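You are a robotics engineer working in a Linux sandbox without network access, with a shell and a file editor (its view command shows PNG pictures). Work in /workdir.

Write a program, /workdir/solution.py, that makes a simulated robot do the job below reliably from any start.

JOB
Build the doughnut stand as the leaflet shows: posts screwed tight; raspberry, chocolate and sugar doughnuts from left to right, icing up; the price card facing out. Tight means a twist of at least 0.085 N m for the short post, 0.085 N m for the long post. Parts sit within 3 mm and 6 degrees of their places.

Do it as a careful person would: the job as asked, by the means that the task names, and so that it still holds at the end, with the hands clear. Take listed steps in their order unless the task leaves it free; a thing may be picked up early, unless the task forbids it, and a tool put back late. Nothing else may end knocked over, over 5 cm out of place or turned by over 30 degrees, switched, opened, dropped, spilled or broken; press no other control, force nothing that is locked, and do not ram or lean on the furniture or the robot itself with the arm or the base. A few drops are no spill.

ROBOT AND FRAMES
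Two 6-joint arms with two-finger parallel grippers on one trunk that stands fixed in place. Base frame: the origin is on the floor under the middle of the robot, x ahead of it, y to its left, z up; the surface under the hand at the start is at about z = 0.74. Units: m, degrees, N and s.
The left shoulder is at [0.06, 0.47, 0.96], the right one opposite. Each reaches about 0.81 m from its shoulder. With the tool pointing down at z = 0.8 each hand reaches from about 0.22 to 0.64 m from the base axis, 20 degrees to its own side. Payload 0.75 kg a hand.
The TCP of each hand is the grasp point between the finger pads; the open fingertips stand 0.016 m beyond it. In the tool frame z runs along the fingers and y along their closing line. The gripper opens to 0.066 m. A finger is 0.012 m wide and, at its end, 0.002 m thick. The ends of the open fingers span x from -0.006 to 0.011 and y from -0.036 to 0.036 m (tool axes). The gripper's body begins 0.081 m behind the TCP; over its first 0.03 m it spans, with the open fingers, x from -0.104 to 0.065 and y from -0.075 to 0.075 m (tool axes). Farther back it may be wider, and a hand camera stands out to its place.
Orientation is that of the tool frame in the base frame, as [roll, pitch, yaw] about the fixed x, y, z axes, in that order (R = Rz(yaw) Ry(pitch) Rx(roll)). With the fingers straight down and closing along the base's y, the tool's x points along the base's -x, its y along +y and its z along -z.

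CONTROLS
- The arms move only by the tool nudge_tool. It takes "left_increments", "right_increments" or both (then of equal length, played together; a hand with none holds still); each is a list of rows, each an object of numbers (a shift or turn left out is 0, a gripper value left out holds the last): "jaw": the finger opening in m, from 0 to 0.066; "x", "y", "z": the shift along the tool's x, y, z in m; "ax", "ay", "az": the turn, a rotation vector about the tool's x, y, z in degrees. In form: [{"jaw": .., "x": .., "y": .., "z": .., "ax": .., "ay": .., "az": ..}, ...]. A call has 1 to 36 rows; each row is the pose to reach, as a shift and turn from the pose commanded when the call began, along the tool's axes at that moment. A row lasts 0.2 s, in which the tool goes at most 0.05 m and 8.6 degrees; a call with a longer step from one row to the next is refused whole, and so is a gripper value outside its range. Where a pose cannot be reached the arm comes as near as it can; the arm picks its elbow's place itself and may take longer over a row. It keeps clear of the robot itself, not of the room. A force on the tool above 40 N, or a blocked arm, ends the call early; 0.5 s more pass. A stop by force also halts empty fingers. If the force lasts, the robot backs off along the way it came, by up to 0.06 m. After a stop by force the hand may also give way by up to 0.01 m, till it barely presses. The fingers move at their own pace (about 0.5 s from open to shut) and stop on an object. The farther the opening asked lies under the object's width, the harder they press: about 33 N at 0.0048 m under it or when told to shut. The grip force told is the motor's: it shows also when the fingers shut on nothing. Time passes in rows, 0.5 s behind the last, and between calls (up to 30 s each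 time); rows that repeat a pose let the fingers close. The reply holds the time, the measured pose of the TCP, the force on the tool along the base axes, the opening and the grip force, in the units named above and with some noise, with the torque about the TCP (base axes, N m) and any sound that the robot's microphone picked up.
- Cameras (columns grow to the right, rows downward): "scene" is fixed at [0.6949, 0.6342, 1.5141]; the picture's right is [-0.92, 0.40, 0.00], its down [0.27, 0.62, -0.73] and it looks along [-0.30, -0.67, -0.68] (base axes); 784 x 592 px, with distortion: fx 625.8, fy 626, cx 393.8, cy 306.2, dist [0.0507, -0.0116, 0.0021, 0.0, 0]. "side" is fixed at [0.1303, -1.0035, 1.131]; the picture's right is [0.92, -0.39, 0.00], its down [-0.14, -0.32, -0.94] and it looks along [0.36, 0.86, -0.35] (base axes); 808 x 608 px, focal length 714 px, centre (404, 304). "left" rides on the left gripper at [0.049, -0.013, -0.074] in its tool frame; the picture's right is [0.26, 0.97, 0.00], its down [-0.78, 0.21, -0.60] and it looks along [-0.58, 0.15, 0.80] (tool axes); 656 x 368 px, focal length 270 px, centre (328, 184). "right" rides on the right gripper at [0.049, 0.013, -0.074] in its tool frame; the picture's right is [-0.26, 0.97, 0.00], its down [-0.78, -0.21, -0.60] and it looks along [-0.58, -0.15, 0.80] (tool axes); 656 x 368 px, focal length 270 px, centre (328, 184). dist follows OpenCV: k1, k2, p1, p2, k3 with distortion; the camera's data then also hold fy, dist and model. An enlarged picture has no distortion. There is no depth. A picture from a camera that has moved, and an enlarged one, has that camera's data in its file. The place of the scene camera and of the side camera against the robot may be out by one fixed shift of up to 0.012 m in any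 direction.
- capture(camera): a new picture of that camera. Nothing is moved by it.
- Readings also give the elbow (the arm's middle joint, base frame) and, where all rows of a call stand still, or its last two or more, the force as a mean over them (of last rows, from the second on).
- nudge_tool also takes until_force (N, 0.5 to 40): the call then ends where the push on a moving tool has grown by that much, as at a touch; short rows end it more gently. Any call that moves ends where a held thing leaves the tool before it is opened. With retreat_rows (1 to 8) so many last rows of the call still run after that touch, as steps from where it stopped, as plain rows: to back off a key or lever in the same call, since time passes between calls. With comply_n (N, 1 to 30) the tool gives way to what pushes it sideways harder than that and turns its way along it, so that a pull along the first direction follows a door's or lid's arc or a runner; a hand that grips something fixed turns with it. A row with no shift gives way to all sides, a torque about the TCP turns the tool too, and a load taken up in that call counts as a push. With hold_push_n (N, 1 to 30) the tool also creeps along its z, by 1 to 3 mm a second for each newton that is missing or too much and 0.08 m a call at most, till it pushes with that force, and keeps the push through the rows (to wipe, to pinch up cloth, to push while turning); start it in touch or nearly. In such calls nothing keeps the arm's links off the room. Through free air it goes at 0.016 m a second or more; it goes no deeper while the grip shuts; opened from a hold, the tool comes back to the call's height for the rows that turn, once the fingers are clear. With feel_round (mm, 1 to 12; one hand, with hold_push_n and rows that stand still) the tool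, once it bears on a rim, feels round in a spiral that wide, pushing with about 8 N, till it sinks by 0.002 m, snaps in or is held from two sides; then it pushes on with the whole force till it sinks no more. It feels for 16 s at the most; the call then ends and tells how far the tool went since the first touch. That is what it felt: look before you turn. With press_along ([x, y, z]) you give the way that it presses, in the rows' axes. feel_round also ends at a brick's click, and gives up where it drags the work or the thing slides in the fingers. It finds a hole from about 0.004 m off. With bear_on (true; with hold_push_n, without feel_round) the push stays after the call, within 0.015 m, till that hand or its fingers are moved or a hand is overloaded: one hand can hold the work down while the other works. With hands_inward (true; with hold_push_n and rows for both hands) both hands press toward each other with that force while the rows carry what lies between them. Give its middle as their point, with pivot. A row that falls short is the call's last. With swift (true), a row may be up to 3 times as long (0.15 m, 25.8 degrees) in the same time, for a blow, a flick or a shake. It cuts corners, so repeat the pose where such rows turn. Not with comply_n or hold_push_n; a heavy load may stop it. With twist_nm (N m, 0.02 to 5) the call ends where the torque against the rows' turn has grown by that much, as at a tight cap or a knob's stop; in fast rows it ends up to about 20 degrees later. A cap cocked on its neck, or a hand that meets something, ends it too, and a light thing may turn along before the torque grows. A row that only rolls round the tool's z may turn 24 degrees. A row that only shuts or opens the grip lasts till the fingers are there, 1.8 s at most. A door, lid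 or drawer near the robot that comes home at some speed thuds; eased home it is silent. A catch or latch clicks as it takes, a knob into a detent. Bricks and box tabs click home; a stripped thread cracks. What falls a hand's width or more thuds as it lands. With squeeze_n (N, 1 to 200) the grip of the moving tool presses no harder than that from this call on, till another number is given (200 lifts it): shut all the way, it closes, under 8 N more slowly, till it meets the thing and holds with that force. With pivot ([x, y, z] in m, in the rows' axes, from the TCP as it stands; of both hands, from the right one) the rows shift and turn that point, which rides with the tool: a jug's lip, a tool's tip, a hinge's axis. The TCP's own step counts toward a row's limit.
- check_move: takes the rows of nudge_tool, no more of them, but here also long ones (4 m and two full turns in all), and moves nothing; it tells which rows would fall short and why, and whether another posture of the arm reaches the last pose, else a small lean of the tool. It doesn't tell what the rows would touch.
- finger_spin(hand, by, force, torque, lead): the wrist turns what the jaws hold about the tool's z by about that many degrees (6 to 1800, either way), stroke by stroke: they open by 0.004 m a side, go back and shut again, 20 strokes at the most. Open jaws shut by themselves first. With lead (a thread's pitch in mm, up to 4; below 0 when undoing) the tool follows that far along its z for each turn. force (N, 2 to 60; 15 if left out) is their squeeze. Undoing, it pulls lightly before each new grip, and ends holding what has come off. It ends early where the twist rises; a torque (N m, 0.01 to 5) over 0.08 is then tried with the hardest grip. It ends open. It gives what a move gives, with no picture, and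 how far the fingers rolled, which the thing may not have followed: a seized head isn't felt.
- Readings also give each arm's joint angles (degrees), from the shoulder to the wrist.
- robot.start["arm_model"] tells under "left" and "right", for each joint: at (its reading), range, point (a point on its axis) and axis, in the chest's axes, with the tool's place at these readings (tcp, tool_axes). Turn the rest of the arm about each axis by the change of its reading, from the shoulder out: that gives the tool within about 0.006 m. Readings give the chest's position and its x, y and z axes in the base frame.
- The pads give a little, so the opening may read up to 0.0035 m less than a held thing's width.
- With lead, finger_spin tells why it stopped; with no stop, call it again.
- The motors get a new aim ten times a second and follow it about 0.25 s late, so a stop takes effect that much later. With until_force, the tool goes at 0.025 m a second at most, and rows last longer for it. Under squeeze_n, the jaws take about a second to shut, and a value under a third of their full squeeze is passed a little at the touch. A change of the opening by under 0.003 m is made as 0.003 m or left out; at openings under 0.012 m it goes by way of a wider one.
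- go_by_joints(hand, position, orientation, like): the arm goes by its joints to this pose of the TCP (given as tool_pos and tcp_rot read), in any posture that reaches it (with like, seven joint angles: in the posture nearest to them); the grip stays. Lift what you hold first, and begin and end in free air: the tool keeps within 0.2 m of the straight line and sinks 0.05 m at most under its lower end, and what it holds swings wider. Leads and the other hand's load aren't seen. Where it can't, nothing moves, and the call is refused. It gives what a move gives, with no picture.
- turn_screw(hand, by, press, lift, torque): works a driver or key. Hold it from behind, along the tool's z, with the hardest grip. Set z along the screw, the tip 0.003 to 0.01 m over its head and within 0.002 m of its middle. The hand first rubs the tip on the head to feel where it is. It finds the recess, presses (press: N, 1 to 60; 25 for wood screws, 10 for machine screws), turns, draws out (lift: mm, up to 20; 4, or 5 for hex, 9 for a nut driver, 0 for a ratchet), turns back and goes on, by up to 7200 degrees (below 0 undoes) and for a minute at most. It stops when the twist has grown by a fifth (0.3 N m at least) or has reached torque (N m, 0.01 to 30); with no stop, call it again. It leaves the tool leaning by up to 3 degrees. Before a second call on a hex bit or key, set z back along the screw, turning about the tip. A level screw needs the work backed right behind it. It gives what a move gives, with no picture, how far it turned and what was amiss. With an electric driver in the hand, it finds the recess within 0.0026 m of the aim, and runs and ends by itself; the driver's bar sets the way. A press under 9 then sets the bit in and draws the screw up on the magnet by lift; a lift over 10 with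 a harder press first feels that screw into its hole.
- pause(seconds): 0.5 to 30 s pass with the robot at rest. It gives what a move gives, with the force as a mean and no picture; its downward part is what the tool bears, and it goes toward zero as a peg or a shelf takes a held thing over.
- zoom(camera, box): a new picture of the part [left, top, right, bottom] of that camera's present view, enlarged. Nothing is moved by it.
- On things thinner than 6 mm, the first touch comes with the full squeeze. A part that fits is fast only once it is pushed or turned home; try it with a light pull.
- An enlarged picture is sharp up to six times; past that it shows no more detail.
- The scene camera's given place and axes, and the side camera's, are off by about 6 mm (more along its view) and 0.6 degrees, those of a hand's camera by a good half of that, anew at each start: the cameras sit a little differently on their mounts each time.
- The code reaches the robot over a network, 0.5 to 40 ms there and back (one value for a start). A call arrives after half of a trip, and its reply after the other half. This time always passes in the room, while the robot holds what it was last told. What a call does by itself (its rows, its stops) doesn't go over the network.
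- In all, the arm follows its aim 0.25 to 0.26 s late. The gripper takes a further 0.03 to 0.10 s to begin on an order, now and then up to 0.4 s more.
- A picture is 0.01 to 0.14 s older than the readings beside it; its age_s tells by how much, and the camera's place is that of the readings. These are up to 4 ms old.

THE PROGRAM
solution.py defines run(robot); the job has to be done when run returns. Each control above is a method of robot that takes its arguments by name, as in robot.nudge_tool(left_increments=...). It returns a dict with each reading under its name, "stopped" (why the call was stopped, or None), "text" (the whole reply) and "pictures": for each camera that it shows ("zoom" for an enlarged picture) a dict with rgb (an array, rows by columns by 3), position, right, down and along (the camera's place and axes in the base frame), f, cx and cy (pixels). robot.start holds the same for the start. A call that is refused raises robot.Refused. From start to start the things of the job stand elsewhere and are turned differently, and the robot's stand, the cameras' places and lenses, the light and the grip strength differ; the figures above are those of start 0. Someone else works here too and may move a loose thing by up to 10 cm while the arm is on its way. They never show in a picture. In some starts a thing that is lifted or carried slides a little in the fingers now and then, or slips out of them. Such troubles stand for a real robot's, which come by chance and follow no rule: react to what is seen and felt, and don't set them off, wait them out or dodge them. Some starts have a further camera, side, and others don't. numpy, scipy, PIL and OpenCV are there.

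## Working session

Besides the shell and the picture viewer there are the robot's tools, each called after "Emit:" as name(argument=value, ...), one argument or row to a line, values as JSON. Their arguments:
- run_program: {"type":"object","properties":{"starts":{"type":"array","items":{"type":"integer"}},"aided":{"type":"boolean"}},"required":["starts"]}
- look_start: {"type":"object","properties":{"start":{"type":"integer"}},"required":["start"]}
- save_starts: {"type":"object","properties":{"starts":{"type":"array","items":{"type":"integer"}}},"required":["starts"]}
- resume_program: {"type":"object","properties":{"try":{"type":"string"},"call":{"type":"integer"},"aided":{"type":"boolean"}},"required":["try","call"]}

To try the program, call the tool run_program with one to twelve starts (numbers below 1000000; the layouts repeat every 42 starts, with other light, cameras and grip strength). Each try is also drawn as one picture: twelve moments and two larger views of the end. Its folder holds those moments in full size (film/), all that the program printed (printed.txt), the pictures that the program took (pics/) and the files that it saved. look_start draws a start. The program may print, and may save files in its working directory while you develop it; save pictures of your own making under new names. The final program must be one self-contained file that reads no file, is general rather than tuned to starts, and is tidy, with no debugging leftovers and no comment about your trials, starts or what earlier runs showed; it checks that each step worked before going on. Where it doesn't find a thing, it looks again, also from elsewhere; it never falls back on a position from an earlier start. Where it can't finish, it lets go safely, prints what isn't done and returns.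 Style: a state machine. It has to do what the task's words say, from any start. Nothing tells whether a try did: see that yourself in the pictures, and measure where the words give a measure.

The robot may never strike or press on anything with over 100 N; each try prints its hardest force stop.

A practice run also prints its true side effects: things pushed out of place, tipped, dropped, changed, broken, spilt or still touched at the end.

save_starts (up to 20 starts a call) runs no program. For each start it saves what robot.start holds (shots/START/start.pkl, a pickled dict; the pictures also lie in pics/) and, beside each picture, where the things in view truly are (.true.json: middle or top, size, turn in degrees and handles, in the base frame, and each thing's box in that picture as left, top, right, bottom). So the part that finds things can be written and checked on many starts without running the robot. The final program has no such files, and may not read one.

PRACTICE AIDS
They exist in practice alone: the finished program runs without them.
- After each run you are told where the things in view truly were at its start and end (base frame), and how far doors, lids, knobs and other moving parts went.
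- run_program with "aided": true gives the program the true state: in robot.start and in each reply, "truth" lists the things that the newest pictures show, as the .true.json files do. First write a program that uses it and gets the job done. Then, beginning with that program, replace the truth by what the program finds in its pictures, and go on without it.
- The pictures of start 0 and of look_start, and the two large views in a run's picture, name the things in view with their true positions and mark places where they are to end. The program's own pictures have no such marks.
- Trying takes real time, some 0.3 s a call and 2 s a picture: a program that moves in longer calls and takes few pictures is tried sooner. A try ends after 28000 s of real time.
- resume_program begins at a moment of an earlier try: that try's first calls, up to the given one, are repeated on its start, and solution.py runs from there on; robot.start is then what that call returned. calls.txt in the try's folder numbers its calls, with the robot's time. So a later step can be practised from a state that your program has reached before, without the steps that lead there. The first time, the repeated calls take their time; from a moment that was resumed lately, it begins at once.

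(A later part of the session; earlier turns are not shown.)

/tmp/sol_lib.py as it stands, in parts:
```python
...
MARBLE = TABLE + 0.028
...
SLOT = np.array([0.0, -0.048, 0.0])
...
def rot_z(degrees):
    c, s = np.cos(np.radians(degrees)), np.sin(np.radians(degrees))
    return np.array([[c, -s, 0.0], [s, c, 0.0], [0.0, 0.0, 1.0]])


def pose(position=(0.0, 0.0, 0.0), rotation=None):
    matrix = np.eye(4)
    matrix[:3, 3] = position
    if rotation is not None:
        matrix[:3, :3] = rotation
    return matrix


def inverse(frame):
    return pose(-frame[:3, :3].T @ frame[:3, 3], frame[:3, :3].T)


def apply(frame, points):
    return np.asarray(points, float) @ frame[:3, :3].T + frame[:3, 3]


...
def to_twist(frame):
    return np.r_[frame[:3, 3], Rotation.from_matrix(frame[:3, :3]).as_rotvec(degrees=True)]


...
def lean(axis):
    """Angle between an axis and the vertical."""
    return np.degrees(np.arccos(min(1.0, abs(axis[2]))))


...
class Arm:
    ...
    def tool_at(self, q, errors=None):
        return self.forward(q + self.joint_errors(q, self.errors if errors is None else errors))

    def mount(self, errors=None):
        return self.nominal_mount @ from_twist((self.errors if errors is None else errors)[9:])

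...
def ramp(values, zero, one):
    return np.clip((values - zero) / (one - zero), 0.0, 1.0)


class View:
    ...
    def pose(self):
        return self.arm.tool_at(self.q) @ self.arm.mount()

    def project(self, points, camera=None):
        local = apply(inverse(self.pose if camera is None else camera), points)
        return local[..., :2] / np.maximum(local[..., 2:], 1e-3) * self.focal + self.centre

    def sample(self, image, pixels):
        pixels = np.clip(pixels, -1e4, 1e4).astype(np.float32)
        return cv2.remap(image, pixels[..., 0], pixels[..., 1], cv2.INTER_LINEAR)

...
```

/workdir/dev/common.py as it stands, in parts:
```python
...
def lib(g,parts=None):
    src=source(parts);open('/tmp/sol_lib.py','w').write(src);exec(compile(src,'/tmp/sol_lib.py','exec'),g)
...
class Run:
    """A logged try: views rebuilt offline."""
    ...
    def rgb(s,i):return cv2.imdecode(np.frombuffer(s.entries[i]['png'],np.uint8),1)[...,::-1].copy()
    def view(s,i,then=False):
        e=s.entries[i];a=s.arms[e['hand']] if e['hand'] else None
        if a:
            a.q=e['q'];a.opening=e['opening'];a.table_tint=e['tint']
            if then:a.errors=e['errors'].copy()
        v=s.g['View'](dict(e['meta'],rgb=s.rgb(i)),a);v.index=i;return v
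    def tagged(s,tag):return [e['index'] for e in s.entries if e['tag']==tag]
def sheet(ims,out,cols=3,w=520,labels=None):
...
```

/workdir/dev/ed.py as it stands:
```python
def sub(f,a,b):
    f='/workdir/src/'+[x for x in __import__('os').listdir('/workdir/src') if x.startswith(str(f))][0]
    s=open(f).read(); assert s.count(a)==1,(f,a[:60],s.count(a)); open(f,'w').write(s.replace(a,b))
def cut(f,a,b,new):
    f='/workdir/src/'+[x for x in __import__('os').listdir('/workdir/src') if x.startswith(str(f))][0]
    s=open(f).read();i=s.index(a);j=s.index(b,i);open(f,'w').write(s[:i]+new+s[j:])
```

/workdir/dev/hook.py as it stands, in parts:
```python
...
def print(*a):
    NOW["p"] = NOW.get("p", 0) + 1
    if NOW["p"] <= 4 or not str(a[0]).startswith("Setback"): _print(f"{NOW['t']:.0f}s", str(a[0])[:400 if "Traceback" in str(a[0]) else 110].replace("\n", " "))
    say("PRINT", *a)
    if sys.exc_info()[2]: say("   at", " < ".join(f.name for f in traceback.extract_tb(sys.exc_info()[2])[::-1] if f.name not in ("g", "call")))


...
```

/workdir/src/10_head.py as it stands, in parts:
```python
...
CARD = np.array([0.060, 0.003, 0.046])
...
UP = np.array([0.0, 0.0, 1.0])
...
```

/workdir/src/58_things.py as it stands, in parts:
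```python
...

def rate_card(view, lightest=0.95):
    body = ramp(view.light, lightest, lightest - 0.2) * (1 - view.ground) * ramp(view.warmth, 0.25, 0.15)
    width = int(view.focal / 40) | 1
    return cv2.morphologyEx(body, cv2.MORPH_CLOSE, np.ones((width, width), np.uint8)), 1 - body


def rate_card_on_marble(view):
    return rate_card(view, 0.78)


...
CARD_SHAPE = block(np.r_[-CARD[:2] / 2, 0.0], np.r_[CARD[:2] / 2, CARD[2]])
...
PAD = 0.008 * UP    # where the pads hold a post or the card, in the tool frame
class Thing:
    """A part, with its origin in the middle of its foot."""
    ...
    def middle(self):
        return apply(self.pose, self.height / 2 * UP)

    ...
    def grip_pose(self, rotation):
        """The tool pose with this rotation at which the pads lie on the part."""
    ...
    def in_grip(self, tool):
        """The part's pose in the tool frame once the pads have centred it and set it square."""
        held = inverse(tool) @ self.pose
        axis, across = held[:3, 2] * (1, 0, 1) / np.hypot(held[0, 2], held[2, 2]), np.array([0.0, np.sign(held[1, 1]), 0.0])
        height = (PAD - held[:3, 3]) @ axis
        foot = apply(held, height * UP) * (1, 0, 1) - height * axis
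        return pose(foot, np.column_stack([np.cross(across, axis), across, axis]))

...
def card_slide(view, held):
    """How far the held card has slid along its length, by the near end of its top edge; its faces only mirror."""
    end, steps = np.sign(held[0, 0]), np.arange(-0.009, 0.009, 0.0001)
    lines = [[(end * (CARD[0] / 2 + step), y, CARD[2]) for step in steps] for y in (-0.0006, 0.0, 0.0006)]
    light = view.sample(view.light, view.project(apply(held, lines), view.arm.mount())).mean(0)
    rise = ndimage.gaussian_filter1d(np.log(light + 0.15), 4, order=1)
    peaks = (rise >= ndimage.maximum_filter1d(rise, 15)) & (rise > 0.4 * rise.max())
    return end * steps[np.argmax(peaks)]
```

```bash
cd /workdir/dev; cat > t127.py <<'E'
from common import *
lib(globals())
r=Run('057_start71',globals())
for c in r.calls[972:1160]:
    if c['truth']:
        t={x['name']:x for x in c['truth']}
        if 'price card' in t:
            k=t['price card'];b=t.get('marble stand base')
            if b:
                B=pose(np.r_[b['centre'][:2],MARBLE],rot_z(b['yaw']))
                print(c['n'],(apply(inverse(B),np.array(k['centre']))-SLOT)*1e3,k['yaw'],b['yaw'],k['tilt'],k['foot_top_z'])
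sheet([r.rgb(i) for i in (177,178,180,181,184,187)],'a.png',3,656,[177,178,180,181,184,187])
E
python3 t127.py
```

```text
973 [-202.28  -55.36    7.  ] -82.0 -94.0 0 [0.752, 0.798]
974 [-202.28  -55.36    7.  ] -82.0 -94.0 0 [0.752, 0.798]
975 [-202.28  -55.36    7.  ] -82.0 -94.0 0 [0.752, 0.798]
976 [-202.28  -55.36    7.  ] -82.0 -94.0 0 [0.752, 0.798]
977 [-202.28  -55.36    7.  ] -82.0 -94.0 0 [0.752, 0.798]
978 [-202.35  -54.36    7.  ] -82.0 -94.0 0 [0.752, 0.798]
979 [-202.28  -55.36   44.  ] -82.0 -94.0 0 [0.789, 0.835]
980 [-202.28  -55.36   44.  ] -82.0 -94.0 0 [0.789, 0.835]
981 [-93.97   1.33  41.  ] -94.0 -94.0 1 [0.785, 0.832]
982 [-93.97   1.33  41.  ] -94.0 -94.0 1 [0.785, 0.832]
983 [-96.04   2.19  30.  ] -94.0 -94.0 1 [0.774, 0.821]
984 [-96.11   3.19  27.  ] -94.0 -94.0 0 [0.772, 0.818]
985 [-96.04   2.19  24.  ] -94.0 -94.0 0 [0.769, 0.815]
986 [-96.04   2.19  23.  ] -94.0 -94.0 0 [0.768, 0.814]
987 [-96.11   3.19  23.  ] -94.0 -94.0 0 [0.768, 0.814]
988 [-95.18   4.25  40.  ] -94.0 -94.0 0 [0.785, 0.831]
989 [-95.18   4.25  40.  ] -94.0 -94.0 0 [0.785, 0.831]
990 [-17.6   -1.35  57.  ] -94.0 -94.0 0 [0.801, 0.848]
991 [-17.6   -1.35  57.  ] -94.0 -94.0 0 [0.801, 0.848]
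992 [-18.74   0.58  42.  ] -94.0 -94.0 7 [0.784, 0.837]
993 [-19.74   0.51  37.  ] -94.0 -94.0 7 [0.778, 0.831]
994 [-19.67  -0.49  37.  ] -94.0 -94.0 7 [0.778, 0.831]
995 [-19.74   0.51  35.  ] -94.0 -94.0 7 [0.777, 0.83]
996 [-19.74   0.51  35.  ] -94.0 -94.0 7 [0.777, 0.83]
997 [-18.74   0.58  35.  ] -93.0 -94.0 6 [0.777, 0.829]
998 [-18.74   0.58  35.  ] -94.0 -94.0 6 [0.777, 0.829]
999 [-17.67  -0.35  54.  ] -94.0 -94.0 6 [0.796, 0.848]
1000 [-105.02    1.56   42.  ] -94.0 -94.0 2 [0.787, 0.834]
1001 [-105.02    1.56   42.  ] -94.0 -94.0 2 [0.787, 0.834]
1002 [-105.02    1.56   31.  ] -94.0 -94.0 2 [0.776, 0.823]
1003 [-105.02    1.56   28.  ] -94.0 -94.0 1 [0.772, 0.819]
1004 [-104.02    1.63   25.  ] -94.0 -94.0 1 [0.769, 0.816]
1005 [-104.02    1.63   24.  ] -94.0 -94.0 1 [0.768, 0.815]
1006 [-104.02    1.63   24.  ] -94.0 -94.0 1 [0.768, 0.815]
1007 [-104.09    2.63   23.  ] -94.0 -94.0 1 [0.768, 0.814]
1008 [-104.09    2.63   40.  ] -94.0 -94.0 0 [0.785, 0.831]
1009 [-104.09    2.63   40.  ] -94.0 -94.0 0 [0.785, 0.831]
1010 [-27.72  -0.05  55.  ] -94.0 -94.0 0 [0.8, 0.847]
1011 [-27.72  -0.05  55.  ] -94.0 -94.0 0 [0.8, 0.847]
1012 [-28.71  -0.12  41.  ] -94.0 -94.0 7 [0.783, 0.835]
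1013 [-27.65  -1.05  35.  ] -94.0 -94.0 7 [0.776, 0.829]
1014 [-28.64  -1.12  34.  ] -94.0 -94.0 7 [0.776, 0.829]
1015 [-28.64  -1.12  34.  ] -94.0 -94.0 7 [0.776, 0.829]
1016 [-27.79   0.95  36.  ] -94.0 -94.0 7 [0.778, 0.831]
1017 [-28.64  -1.12  35.  ] -94.0 -94.0 7 [0.776, 0.829]
1018 [-26.65  -0.98  36.  ] -94.0 -94.0 7 [0.778, 0.831]
1019 [-27.79   0.95  36.  ] -94.0 -94.0 7 [0.777, 0.831]
1020 [-28.71  -0.12  34.  ] -94.0 -94.0 7 [0.776, 0.829]
1021 [-27.72  -0.05  36.  ] -94.0 -94.0 7 [0.777, 0.83]
1022 [-27.86   1.94  34.  ] -94.0 -94.0 7 [0.776, 0.829]
1023 [-27.86   1.94  34.  ] -94.0 -94.0 7 [0.776, 0.829]
1024 [-26.86   2.01  34.  ] -94.0 -94.0 7 [0.776, 0.829]
1025 [-25.93   3.08  55.  ] -94.0 -94.0 7 [0.796, 0.849]
1026 [-113.92   -0.06   42.  ] -94.0 -94.0 1 [0.787, 0.833]
1027 [-113.92   -0.06   42.  ] -94.0 -94.0 1 [0.787, 0.833]
1028 [-112.07    2.07   32.  ] -94.0 -94.0 0 [0.777, 0.823]
1029 [-113.07    2.     28.  ] -94.0 -94.0 0 [0.773, 0.819]
1030 [-113.14    3.     25.  ] -94.0 -94.0 0 [0.77, 0.816]
1031 [-112.14    3.07   23.  ] -94.0 -94.0 0 [0.768, 0.814]
1032 [-112.14    3.07   23.  ] -94.0 -94.0 0 [0.768, 0.814]
1033 [-112.14    3.07   23.  ] -94.0 -94.0 0 [0.768, 0.814]
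1034 [-111.21    4.14   41.  ] -94.0 -94.0 0 [0.786, 0.832]
1035 [-111.21    4.14   41.  ] -94.0 -94.0 0 [0.786, 0.832]
1036 [-34.63  -1.54  53.  ] -94.0 -94.0 0 [0.798, 0.844]
1037 [-34.63  -1.54  53.  ] -94.0 -94.0 0 [0.798, 0.844]
1038 [-33.91   2.52  42.  ] -94.0 -94.0 7 [0.784, 0.837]
1039 [-32.84   1.6   35.  ] -94.0 -94.0 8 [0.776, 0.829]
1040 [-33.84   1.53  34.  ] -94.0 -94.0 7 [0.776, 0.829]
1041 [-33.84   1.53  34.  ] -94.0 -94.0 7 [0.776, 0.829]
1042 [-35.7   -0.61  34.  ] -94.0 -94.0 7 [0.776, 0.828]
1043 [-33.7   -0.47  35.  ] -94.0 -94.0 7 [0.776, 0.829]
1044 [-33.7   -0.47  35.  ] -94.0 -94.0 7 [0.776, 0.829]
1045 [-33.77   0.53  33.  ] -94.0 -94.0 7 [0.775, 0.828]
1046 [-33.77   0.53  33.  ] -94.0 -94.0 7 [0.775, 0.828]
1047 [-33.84   1.53  33.  ] -94.0 -94.0 7 [0.775, 0.828]
1048 [-34.91   2.45  54.  ] -94.0 -94.0 7 [0.795, 0.848]
1049 [-119.05    1.58   42.  ] -94.0 -94.0 0 [0.787, 0.833]
1050 [-119.05    1.58   42.  ] -94.0 -94.0 0 [0.787, 0.833]
1051 [-119.05    1.58   31.  ] -94.0 -94.0 0 [0.776, 0.822]
1052 [-118.12    2.65   29.  ] -94.0 -94.0 0 [0.774, 0.82]
1053 [-118.12    2.65   25.  ] -94.0 -94.0 0 [0.769, 0.816]
1054 [-119.05    1.58   23.  ] -94.0 -94.0 0 [0.768, 0.814]
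1055 [-119.05    1.58   23.  ] -94.0 -94.0 0 [0.768, 0.814]
1056 [-118.12    2.65   23.  ] -94.0 -94.0 1 [0.768, 0.814]
1057 [-118.19    3.65   42.  ] -94.0 -94.0 0 [0.787, 0.833]
1058 [-118.19    3.65   42.  ] -94.0 -94.0 0 [0.787, 0.833]
1059 [-37.55  -2.74  54.  ] -94.0 -94.0 1 [0.799, 0.845]
1060 [-37.55  -2.74  54.  ] -94.0 -94.0 1 [0.799, 0.845]
1061 [-35.7   -0.61  42.  ] -94.0 -94.0 7 [0.784, 0.837]
1062 [-34.7   -0.54  36.  ] -94.0 -94.0 7 [0.778, 0.831]
1063 [-35.63  -1.61  34.  ] -94.0 -94.0 7 [0.776, 0.829]
1064 [-35.63  -1.61  33.  ] -94.0 -94.0 7 [0.775, 0.827]
1065 [-35.7   -0.61  33.  ] -94.0 -94.0 7 [0.775, 0.828]
1066 [-35.7   -0.61  33.  ] -94.0 -94.0 7 [0.775, 0.828]
1067 [-35.7   -0.61  54.  ] -94.0 -94.0 7 [0.795, 0.848]
1068 [-120.05    1.51   44.  ] -94.0 -94.0 0 [0.789, 0.835]
1069 [-120.05    1.51   44.  ] -94.0 -94.0 0 [0.789, 0.835]
1070 [-120.05    1.51   32.  ] -94.0 -94.0 0 [0.777, 0.823]
1071 [-120.05    1.51   28.  ] -94.0 -94.0 0 [0.773, 0.819]
1072 [-120.12    2.51   26.  ] -94.0 -94.0 0 [0.771, 0.817]
1073 [-119.12    2.58   23.  ] -94.0 -94.0 0 [0.768, 0.814]
1074 [-119.12    2.58   23.  ] -94.0 -94.0 0 [0.768, 0.814]
1075 [-119.12    2.58   23.  ] -94.0 -94.0 1 [0.768, 0.814]
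1076 [-118.12    2.65   41.  ] -94.0 -94.0 0 [0.786, 0.832]
1077 [-118.12    2.65   41.  ] -94.0 -94.0 0 [0.786, 0.832]
1078 [-33.63  -1.47  57.  ] -94.0 -94.0 0 [0.802, 0.848]
1079 [-33.63  -1.47  57.  ] -94.0 -94.0 0 [0.802, 0.848]
1080 [-34.84   1.46  44.  ] -94.0 -94.0 7 [0.786, 0.839]
1081 [-34.77   0.46  36.  ] -94.0 -94.0 7 [0.778, 0.831]
1082 [-36.69  -0.68  33.  ] -94.0 -94.0 7 [0.775, 0.827]
1083 [-35.77   0.39  35.  ] -94.0 -94.0 7 [0.776, 0.829]
1084 [-34.84   1.46  36.  ] -94.0 -94.0 7 [0.777, 0.83]
1085 [-34.84   1.46  33.  ] -94.0 -94.0 7 [0.775, 0.828]
1086 [-34.84   1.46  33.  ] -94.0 -94.0 7 [0.775, 0.828]
1087 [-34.84   1.46  33.  ] -94.0 -94.0 7 [0.775, 0.828]
1088 [-34.7   -0.54  52.  ] -94.0 -94.0 7 [0.794, 0.847]
1089 [-118.19    3.65   45.  ] -94.0 -94.0 0 [0.789, 0.836]
1090 [-118.19    3.65   45.  ] -94.0 -94.0 0 [0.789, 0.836]
1091 [-120.05    1.51   31.  ] -94.0 -94.0 0 [0.776, 0.822]
1092 [-120.05    1.51   28.  ] -94.0 -94.0 0 [0.773, 0.819]
1093 [-120.05    1.51   25.  ] -94.0 -94.0 0 [0.77, 0.816]
1094 [-120.05    1.51   23.  ] -94.0 -94.0 0 [0.768, 0.814]
1095 [-119.12    2.58   23.  ] -94.0 -94.0 1 [0.768, 0.814]
1096 [-119.12    2.58   23.  ] -94.0 -94.0 1 [0.768, 0.814]
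1097 [-119.12    2.58   40.  ] -94.0 -94.0 0 [0.785, 0.831]
1098 [-119.12    2.58   40.  ] -94.0 -94.0 0 [0.785, 0.831]
1099 [-31.64  -1.33  56.  ] -94.0 -94.0 0 [0.801, 0.847]
1100 [-31.64  -1.33  56.  ] -94.0 -94.0 0 [0.801, 0.847]
1101 [-33.63  -1.47  41.  ] -94.0 -94.0 7 [0.782, 0.835]
1102 [-33.63  -1.47  35.  ] -94.0 -94.0 7 [0.777, 0.83]
1103 [-34.63  -1.54  35.  ] -94.0 -94.0 7 [0.776, 0.829]
1104 [-33.63  -1.47  35.  ] -94.0 -94.0 7 [0.776, 0.829]
1105 [-33.63  -1.47  35.  ] -94.0 -94.0 7 [0.776, 0.829]
1106 [-34.56  -2.53  35.  ] -94.0 -94.0 7 [0.776, 0.829]
1107 [-34.49  -3.53  35.  ] -94.0 -94.0 7 [0.776, 0.829]
1108 [-33.56  -2.46  35.  ] -94.0 -94.0 7 [0.776, 0.829]
1109 [-33.63  -1.47  35.  ] -94.0 -94.0 7 [0.776, 0.829]
1110 [-33.7   -0.47  33.  ] -94.0 -94.0 7 [0.775, 0.828]
1111 [-33.63  -1.47  33.  ] -94.0 -94.0 7 [0.775, 0.828]
1112 [-33.7   -0.47  33.  ] -94.0 -94.0 7 [0.775, 0.828]
1113 [-33.56  -2.46  52.  ] -94.0 -94.0 7 [0.793, 0.846]
1114 [-117.13    2.72   43.  ] -94.0 -94.0 0 [0.788, 0.834]
1115 [-117.13    2.72   43.  ] -94.0 -94.0 0 [0.788, 0.834]
1116 [-118.12    2.65   32.  ] -94.0 -94.0 0 [0.777, 0.823]
1117 [-119.12    2.58   29.  ] -94.0 -94.0 0 [0.774, 0.82]
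1118 [-119.12    2.58   25.  ] -94.0 -94.0 0 [0.77, 0.816]
1119 [-119.12    2.58   24.  ] -94.0 -94.0 0 [0.768, 0.815]
1120 [-119.12    2.58   23.  ] -94.0 -94.0 0 [0.768, 0.814]
1121 [-118.12    2.65   23.  ] -94.0 -94.0 1 [0.768, 0.814]
1122 [-118.12    2.65   40.  ] -94.0 -94.0 0 [0.785, 0.831]
1123 [-118.12    2.65   40.  ] -94.0 -94.0 0 [0.785, 0.831]
1124 [-31.57  -2.32  55.  ] -94.0 -94.0 0 [0.8, 0.846]
1125 [-31.57  -2.32  55.  ] -94.0 -94.0 0 [0.8, 0.846]
1126 [-32.77   0.6   41.  ] -94.0 -94.0 7 [0.782, 0.835]
1127 [-31.71  -0.33  35.  ] -94.0 -94.0 7 [0.776, 0.83]
1128 [-33.77   0.53  35.  ] -94.0 -94.0 7 [0.776, 0.829]
1129 [-33.7   -0.47  33.  ] -94.0 -94.0 7 [0.775, 0.828]
1130 [-33.77   0.53  33.  ] -94.0 -94.0 7 [0.775, 0.828]
1131 [-33.77   0.53  33.  ] -94.0 -94.0 7 [0.775, 0.828]
1132 [-33.77   0.53  52.  ] -94.0 -94.0 7 [0.794, 0.846]
1133 [-117.06    1.72   43.  ] -94.0 -94.0 0 [0.788, 0.834]
1134 [-117.06    1.72   43.  ] -94.0 -94.0 0 [0.788, 0.834]
1135 [-118.05    1.65   31.  ] -94.0 -94.0 0 [0.776, 0.822]
1136 [-118.05    1.65   28.  ] -94.0 -94.0 0 [0.773, 0.819]
1137 [-118.05    1.65   24.  ] -94.0 -94.0 0 [0.769, 0.815]
1138 [-117.13    2.72   23.  ] -94.0 -94.0 0 [0.768, 0.814]
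1139 [-117.13    2.72   23.  ] -94.0 -94.0 0 [0.768, 0.814]
1140 [-117.13    2.72   23.  ] -94.0 -94.0 1 [0.768, 0.814]
1141 [-117.13    2.72   39.  ] -94.0 -94.0 0 [0.784, 0.83]
1142 [-117.13    2.72   39.  ] -94.0 -94.0 0 [0.784, 0.83]
1143 [-33.7   -0.47  56.  ] -94.0 -94.0 0 [0.801, 0.847]
1144 [-33.7   -0.47  56.  ] -94.0 -94.0 0 [0.801, 0.847]
1145 [-34.63  -1.54  41.  ] -94.0 -94.0 7 [0.782, 0.835]
1146 [-34.63  -1.54  35.  ] -94.0 -94.0 7 [0.776, 0.829]
1147 [-33.7   -0.47  35.  ] -94.0 -94.0 7 [0.776, 0.83]
1148 [-33.63  -1.47  35.  ] -94.0 -94.0 7 [0.776, 0.829]
1149 [-34.63  -1.54  35.  ] -94.0 -94.0 7 [0.776, 0.829]
1150 [-34.7   -0.54  33.  ] -94.0 -94.0 7 [0.775, 0.828]
1151 [-34.7   -0.54  33.  ] -94.0 -94.0 7 [0.775, 0.828]
1152 [-34.77   0.46  33.  ] -94.0 -94.0 7 [0.775, 0.828]
1153 [-34.7   -0.54  52.  ] -94.0 -94.0 7 [0.793, 0.846]
1154 [-34.77   0.46  52.  ] -94.0 -94.0 7 [0.794, 0.847]
1155 [-35.7   -0.61 171.  ] -95.0 -94.0 7 [0.912, 0.965]
1156 [ -8.88  17.31 173.  ] -38.0 -94.0 13 [0.912, 0.971]
1157 [ -8.88  17.31 173.  ] -38.0 -94.0 13 [0.912, 0.971]
1158 [-120.05    1.51   42.  ] -94.0 -94.0 0 [0.787, 0.834]
1159 [-120.05    1.51   42.  ] -94.0 -94.0 0 [0.787, 0.834]
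1160 [-119.05    1.58   31.  ] -94.0 -94.0 0 [0.776, 0.822]
```

View /workdir/out/a.png

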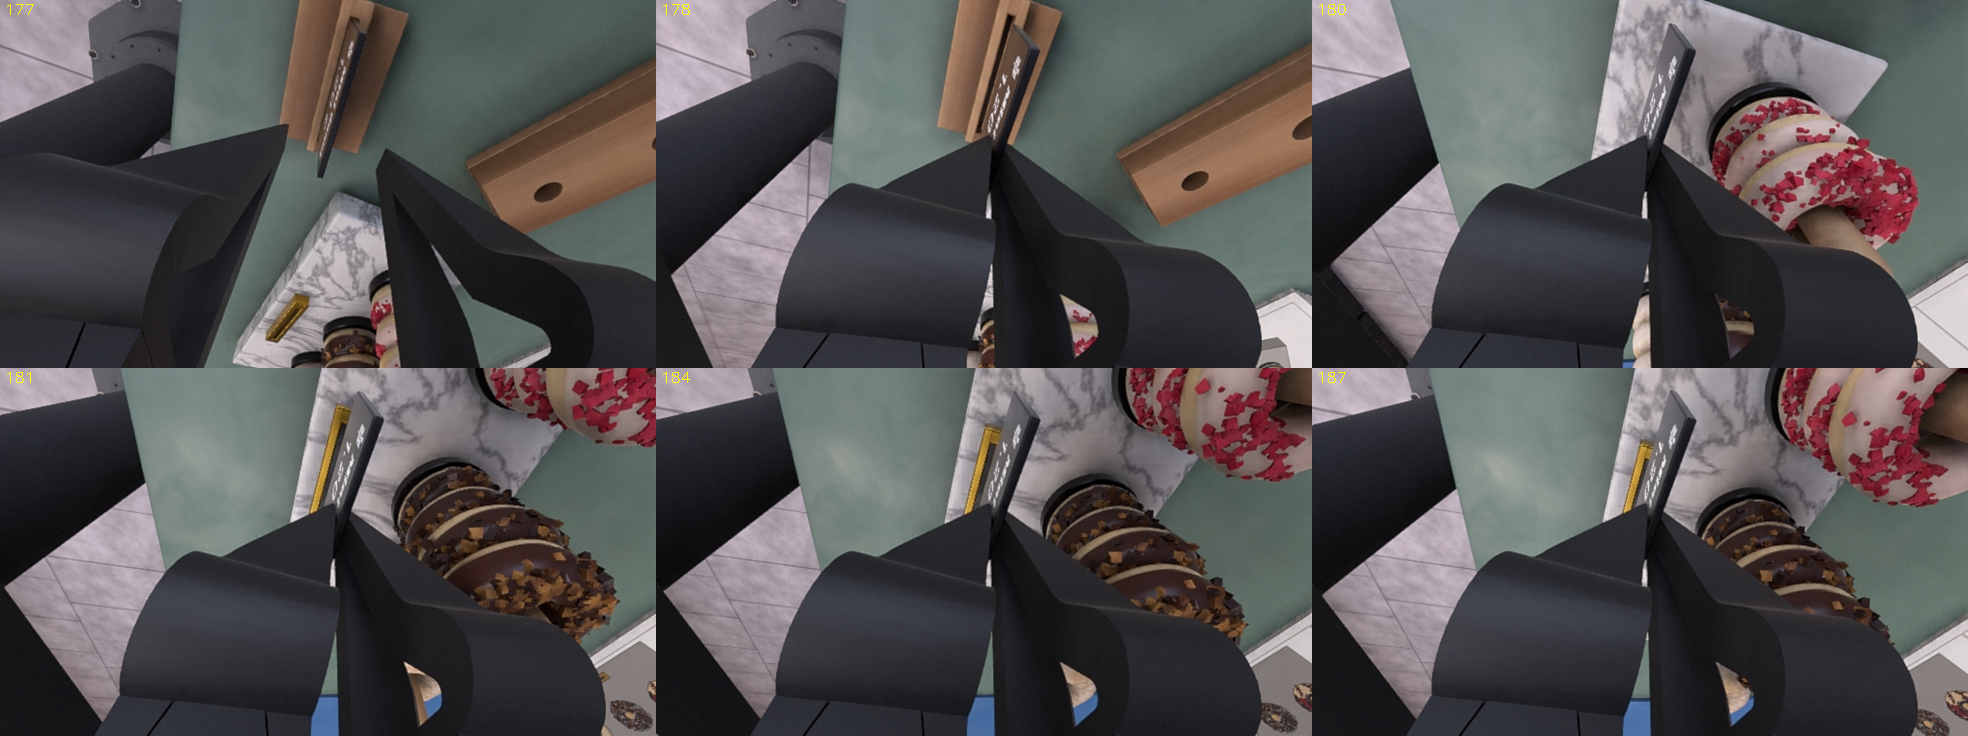

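```bash
cd /workdir/dev; cat > t128.py <<'E'
from common import *
lib(globals())
ims=[]
for d in sorted(glob.glob('/workdir/runs/057*'))+['/workdir/runs/053_start49']:
    r=Run(d,globals())
    idx=r.tagged('insert_card');i=idx[1];v=r.view(i)
    # truth at this capture
    k=[n for n,e in enumerate(r.log) if e['kind']=='view' and e['index']==i][0]
    t={x['name']:x for x in r.log[k-1]['truth']}
    tool=v.arm.tool_at(v.q)
    fit=[n for n in r.notes if n['what']=='fit' and n['thing']=='card' and n['view']<i]
    base=[n for n in r.notes if n['what']=='snap' and n['view']<i][-1]['bench']['pose']
    card=Thing('card',pose(rotation=base[:3,:3]));g=card.grip_pose(tool[:3,:3]);held=card.in_grip(g)
    end=np.sign(held[0,0])
    xs=np.arange(-0.02,0.025,0.0001);ys=np.arange(-0.008,0.008,0.0001)
    P=np.stack(np.broadcast_arrays(end*(CARD[0]/2+xs)[None],ys[:,None],CARD[2]),-1)
    px=v.project(apply(held,P),v.arm.mount())
    strip=v.sample(v.rgb,px).copy();strip[[65,95],::6]=(255,0,0);strip[::6,200]=(0,255,0)
    tr=None
    if 'price card' in t and 'marble stand base' in t:
        b=t['marble stand base'];B=pose(np.r_[b['centre'][:2],MARBLE],rot_z(b['yaw']))
        tr=(apply(inverse(B),np.array(t['price card']['centre']))-apply(inverse(base)@tool@held,CARD[2]/2*UP))*1e3
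    print(d[-11:],v.arm.hand,end,'tilt',round(lean(tool[:3,2])),'slide',round(card_slide(v,held)*1e3,1),'true',tr)
    ims.append(strip)
sheet(ims,'a.png',3,600)
E
python3 t128.py; grep -n "CARD\b.*=\|HOLDER" ../src/10_head.py
```

```text
057_start61 left -1.0 tilt 1 slide 0.1 true [-1.78 -2.08  0.77]
057_start62 left -1.0 tilt 1 slide 0.1 true [ 0.6  -0.69  0.12]
057_start65 left -1.0 tilt 0 slide -0.8 true [-1.99 -0.29  2.35]
057_start66 left 1.0 tilt 1 slide -1.4 true [-0.52  0.15  0.95]
057_start67 left 1.0 tilt 0 slide -1.0 true [-0.93 -0.1   1.51]
057_start68 left -1.0 tilt 0 slide 0.4 true [-0.16  0.21 -0.1 ]
057_start69 left -1.0 tilt 0 slide 0.4 true [-0.8  -0.26  1.17]
057_start71 left -1.0 tilt 1 slide 8.4 true [-10.67  -1.09  -1.15]
053_start49 left -1.0 tilt 0 slide -1.8 true [-0.62  0.79 -1.66]
26:CARD = np.array([0.060, 0.003, 0.046])
28:HOLDER, HOLDER_FLOOR = np.array([0.076, 0.052, 0.012]), 0.012
```

View /workdir/out/a.png

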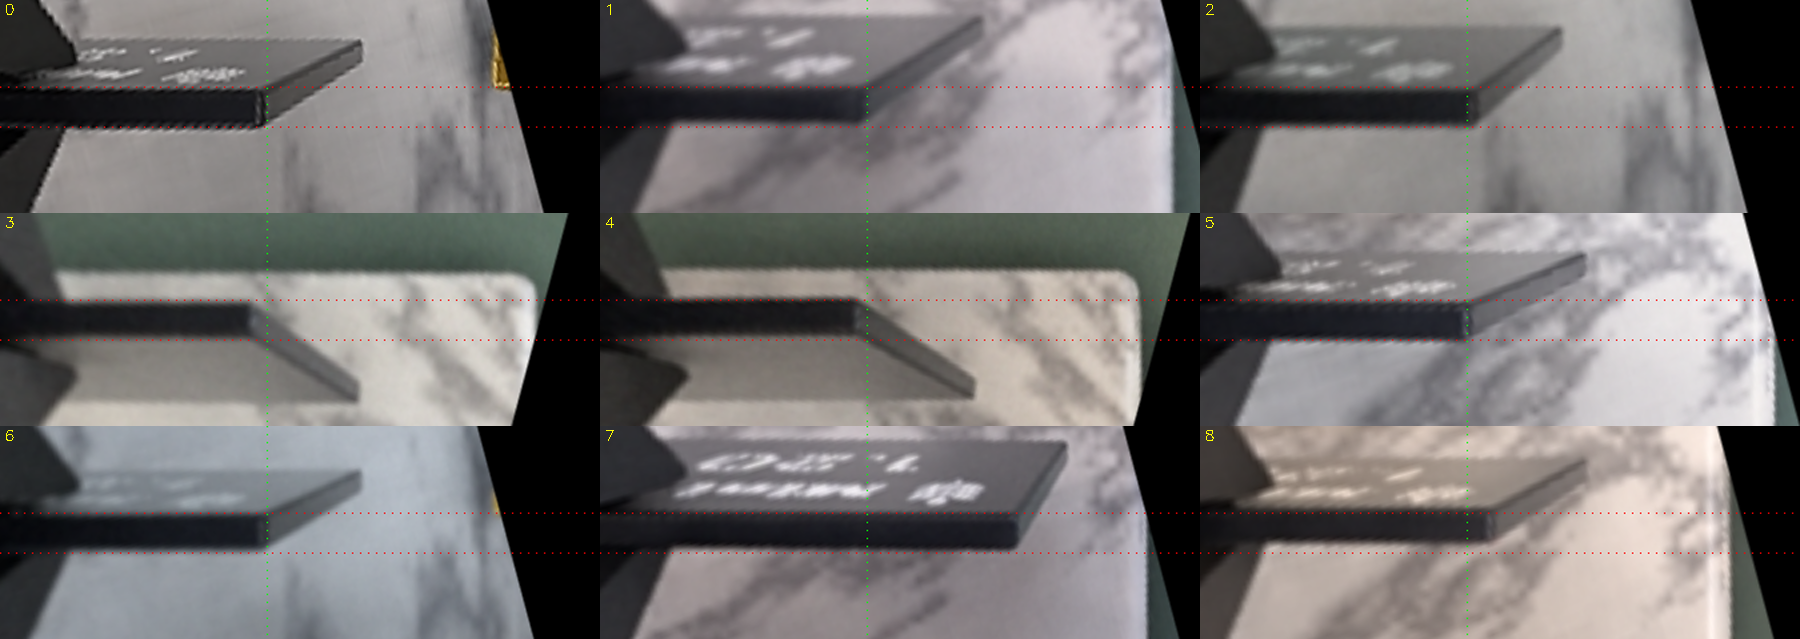

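```bash
cd /workdir/dev; cat > t129.py <<'E'
from common import *
lib(globals())
r=Run('057_start71',globals())
fits=[n for n in r.notes if n['what']=='fit' and n['thing']=='card'][:3]
true=pose((0.363,0.382,0.752),rot_z(-82));card=Thing('card',true)
ims=[];rat=[]
for n in fits[:2]:
    print(n['views'],to_twist(inverse(true)@n['guess'])*[1e3,1e3,1e3,1,1,1],to_twist(inverse(true)@n['found'])*[1e3,1e3,1e3,1,1,1],n['support'])
    for i in n['views']:
        v=r.view(i)
        im=cv2.resize(v.rgb,None,fx=3,fy=3,interpolation=cv2.INTER_CUBIC)
        for P,c in((true,(0,255,0)),(n['found'],(255,0,0)),(n['guess'],(0,0,255))):
            for p in v.project(apply(P,CARD_SHAPE)):cv2.circle(im,tuple(int(3*x+1) for x in p),4,c,-1)
        m=v.project(card.middle[None])[0].astype(int);x0=max(m[0]-80,0);y0=max(m[1]-70,0)
        ims.append(im[3*y0:3*y0+420,3*x0:3*x0+480]);rat.append(rate_card(v)[0][y0:y0+140,x0:x0+160])
sheet(ims+rat,'a.png',len(ims),320)
E
python3 t129.py
```

```text
[171, 172, 173] [ 4.97 -7.77  0.    0.    0.    2.  ] [12.59  1.92  0.89  9.04 -0.    0.52] 0.7184873949579832
[174, 175, 176] [12.59  1.92  0.89  9.04 -0.    0.52] [11.63 -0.63  0.14  5.51 -0.01  0.5 ] 0.7160493827160493
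```

View /workdir/out/a.png

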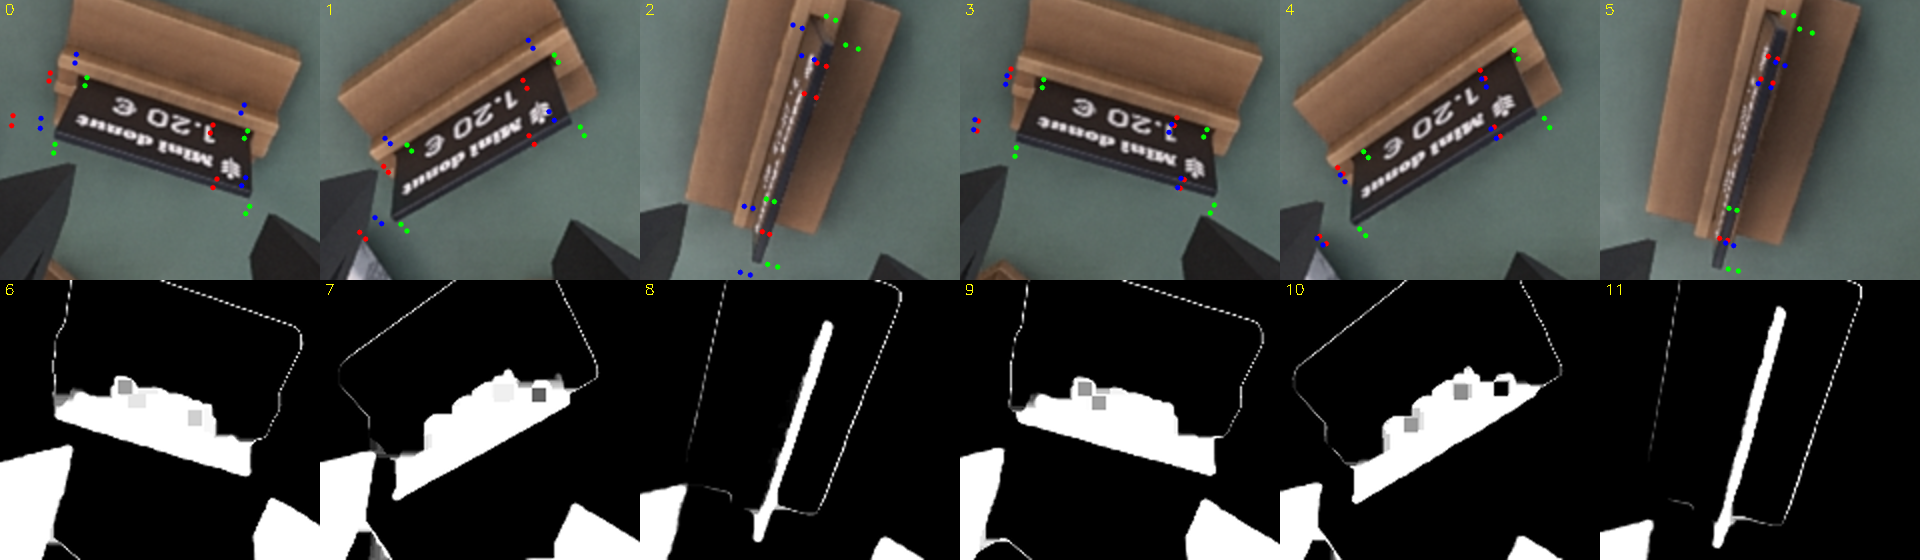

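```bash
cd /workdir/dev; cat > t130.py <<'E'
from common import *
lib(globals())
ims=[]
for d in sorted(glob.glob('/workdir/runs/057*'))+['/workdir/runs/053_start49']:
    r=Run(d,globals())
    fits=[n for n in r.notes if n['what']=='fit' and n['thing']=='card'][:1]
    for n in fits:
        vs=[r.view(i) for i in n['views']]
        k=[j for j,e in enumerate(r.log) if e['kind']=='view' and e['index']==n['views'][0]][0]
        t=[x for x in r.log[k-1]['truth'] if x['name']=='price card'][0]
        true=pose(np.r_[t['centre'][:2],0.752],rot_z(t['yaw']));card=Thing('card',true)
        if true[:3,0]@n['guess'][:3,0]<0:true=true@pose(rotation=rot_z(180))
        E=lambda P:np.r_[apply(inverse(true)@P,0.038*UP)*1e3-(0,0,38),to_twist(inverse(true)@P)[3:]]
        print(d[-11:],'guess',E(n['guess'])[:2],'old',E(n['found']),round(n['support'],2),end=' new')
        for sh in((0,0),(6,5),(-6,-5)):
            f,s=card.fit(vs,n['guess']@pose((sh[0]/1e3,sh[1]/1e3,0)),n['spread'],True)
            print('',E(f) if not sh[0] else E(f)[:2],round(s,2),end='')
        print()
        v=vs[1];m=v.project(card.middle[None])[0].astype(int);x0=max(m[0]-80,0);y0=max(m[1]-70,0)
        ims+=[v.rgb[y0:y0+140,x0:x0+160],rate_card(v)[0][y0:y0+140,x0:x0+160]]
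sheet(ims,'a.png',6,260)
E
cat > e.py <<'E'
from ed import *
cut(58,'def rate_card(view','def rate_card_on_marble','''def rate_card(view, lightest=0.95):
    """The card mirrors what is near it: grey at a glancing angle, and dark brown over its holder."""
    grey = ramp(view.light, lightest, lightest - 0.2) * (1 - view.ground) * ramp(view.warmth, 0.25, 0.15)
    body, width = np.maximum(grey, ramp(view.light, 0.56, 0.46) * view.warm), int(view.focal / 40) | 1
    return cv2.morphologyEx(body, cv2.MORPH_CLOSE, np.ones((width, width), np.uint8)), 1 - body


''')
sub(58,'''    end, steps = np.sign(held[0, 0]), np.arange(-0.009, 0.009, 0.0001)
''','''    end = np.sign(held[0, 0])
    steps = end * apply(inverse(held), PAD)[0] + np.arange(-0.014, 0.02, 0.0001)
''')
E
python3 e.py; python3 t128.py; python3 t130.py
```

```text
057_start61 left -1.0 tilt 1 slide 0.1 true [-1.78 -2.08  0.77]
057_start62 left -1.0 tilt 1 slide 0.1 true [ 0.6  -0.69  0.12]
057_start65 left -1.0 tilt 0 slide -0.8 true [-1.99 -0.29  2.35]
057_start66 left 1.0 tilt 1 slide -1.4 true [-0.52  0.15  0.95]
057_start67 left 1.0 tilt 0 slide -1.0 true [-0.93 -0.1   1.51]
057_start68 left -1.0 tilt 0 slide 0.4 true [-0.16  0.21 -0.1 ]
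057_start69 left -1.0 tilt 0 slide 0.4 true [-0.8  -0.26  1.17]
057_start71 left -1.0 tilt 1 slide -11.3 true [-10.67  -1.09  -1.15]
053_start49 left -1.0 tilt 0 slide -1.8 true [-0.62  0.79 -1.66]
057_start61 guess [1.68 3.19] old [ 1.22  3.03 -0.85  4.56  1.    0.51] 0.87 new [ 1.22  2.59 -0.92  0.88  0.81  0.44] 0.87 [1.22 2.59] 0.86 [1.23 2.56] 0.87
057_start62 guess [ 1.2  -4.31] old [ 1.3  -1.05 -0.88  7.17  0.37 -0.05] 0.87 new [ 1.74 -1.72 -0.61  3.32  1.1   0.48] 0.78 [ 1.75 -1.8 ] 0.8 [ 1.14 -8.05] 0.47
057_start65 guess [-3.13 -0.46] old [-3.69 -1.06 -2.27  5.48  0.31  0.2 ] 0.86 new [-3.34 -1.66 -2.05  1.96  0.32  0.27] 0.87 [-3.39 -1.71] 0.87 [-3.31 -1.66] 0.88
057_start66 guess [0.52 2.17] old [ 1.64  1.14 -1.01 -1.55 -0.22 -0.91] 0.87 new [ 1.55  1.37 -1.32 -1.11  0.17 -0.72] 0.89 [1.56 1.33] 0.89 [1.56 1.31] 0.89
057_start67 guess [-1.28  9.97] old [-2.24 10.82 -1.4   1.72 -0.19 -1.27] 0.9 new [-2.2  10.58 -1.41 -0.26 -0.24 -1.28] 0.94 [-2.16 10.57] 0.97 [-2.17 10.58] 0.97
057_start68 guess [-6.72 -2.62] old [-8.43  0.09 -1.73  2.8   0.39  0.91] 0.85 new [-8.43  0.02 -1.9   1.39  0.16  0.84] 0.81 [-8.41  0.01] 0.82 [-9.11 -6.66] 0.4
057_start69 guess [3.05 2.95] old [ 3.53  1.72  0.5   4.51  0.08 -0.5 ] 0.9 new [ 3.39  1.58  0.47  3.32  0.34 -0.39] 0.89 [3.41 1.59] 0.89 [3.43 1.58] 0.89
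057_start71 guess [ 4.97 -7.77] old [12.62 -4.05  0.42  9.04 -0.    0.52] 0.72 new [  1.24 -11.03   0.14  -0.39  -0.33  12.85] 0.28 [10.85 -4.28] 0.58 [  0.89 -11.13] 0.45
053_start49 guess [ 2.93 10.36] old [ 3.37  6.02  0.2   3.48 -0.18 -0.08] 0.63 new [ 2.38  7.75 -0.77  2.89  0.33  0.08] 0.94 [12.01  7.82] 0.67 [2.4  7.65] 0.92
```

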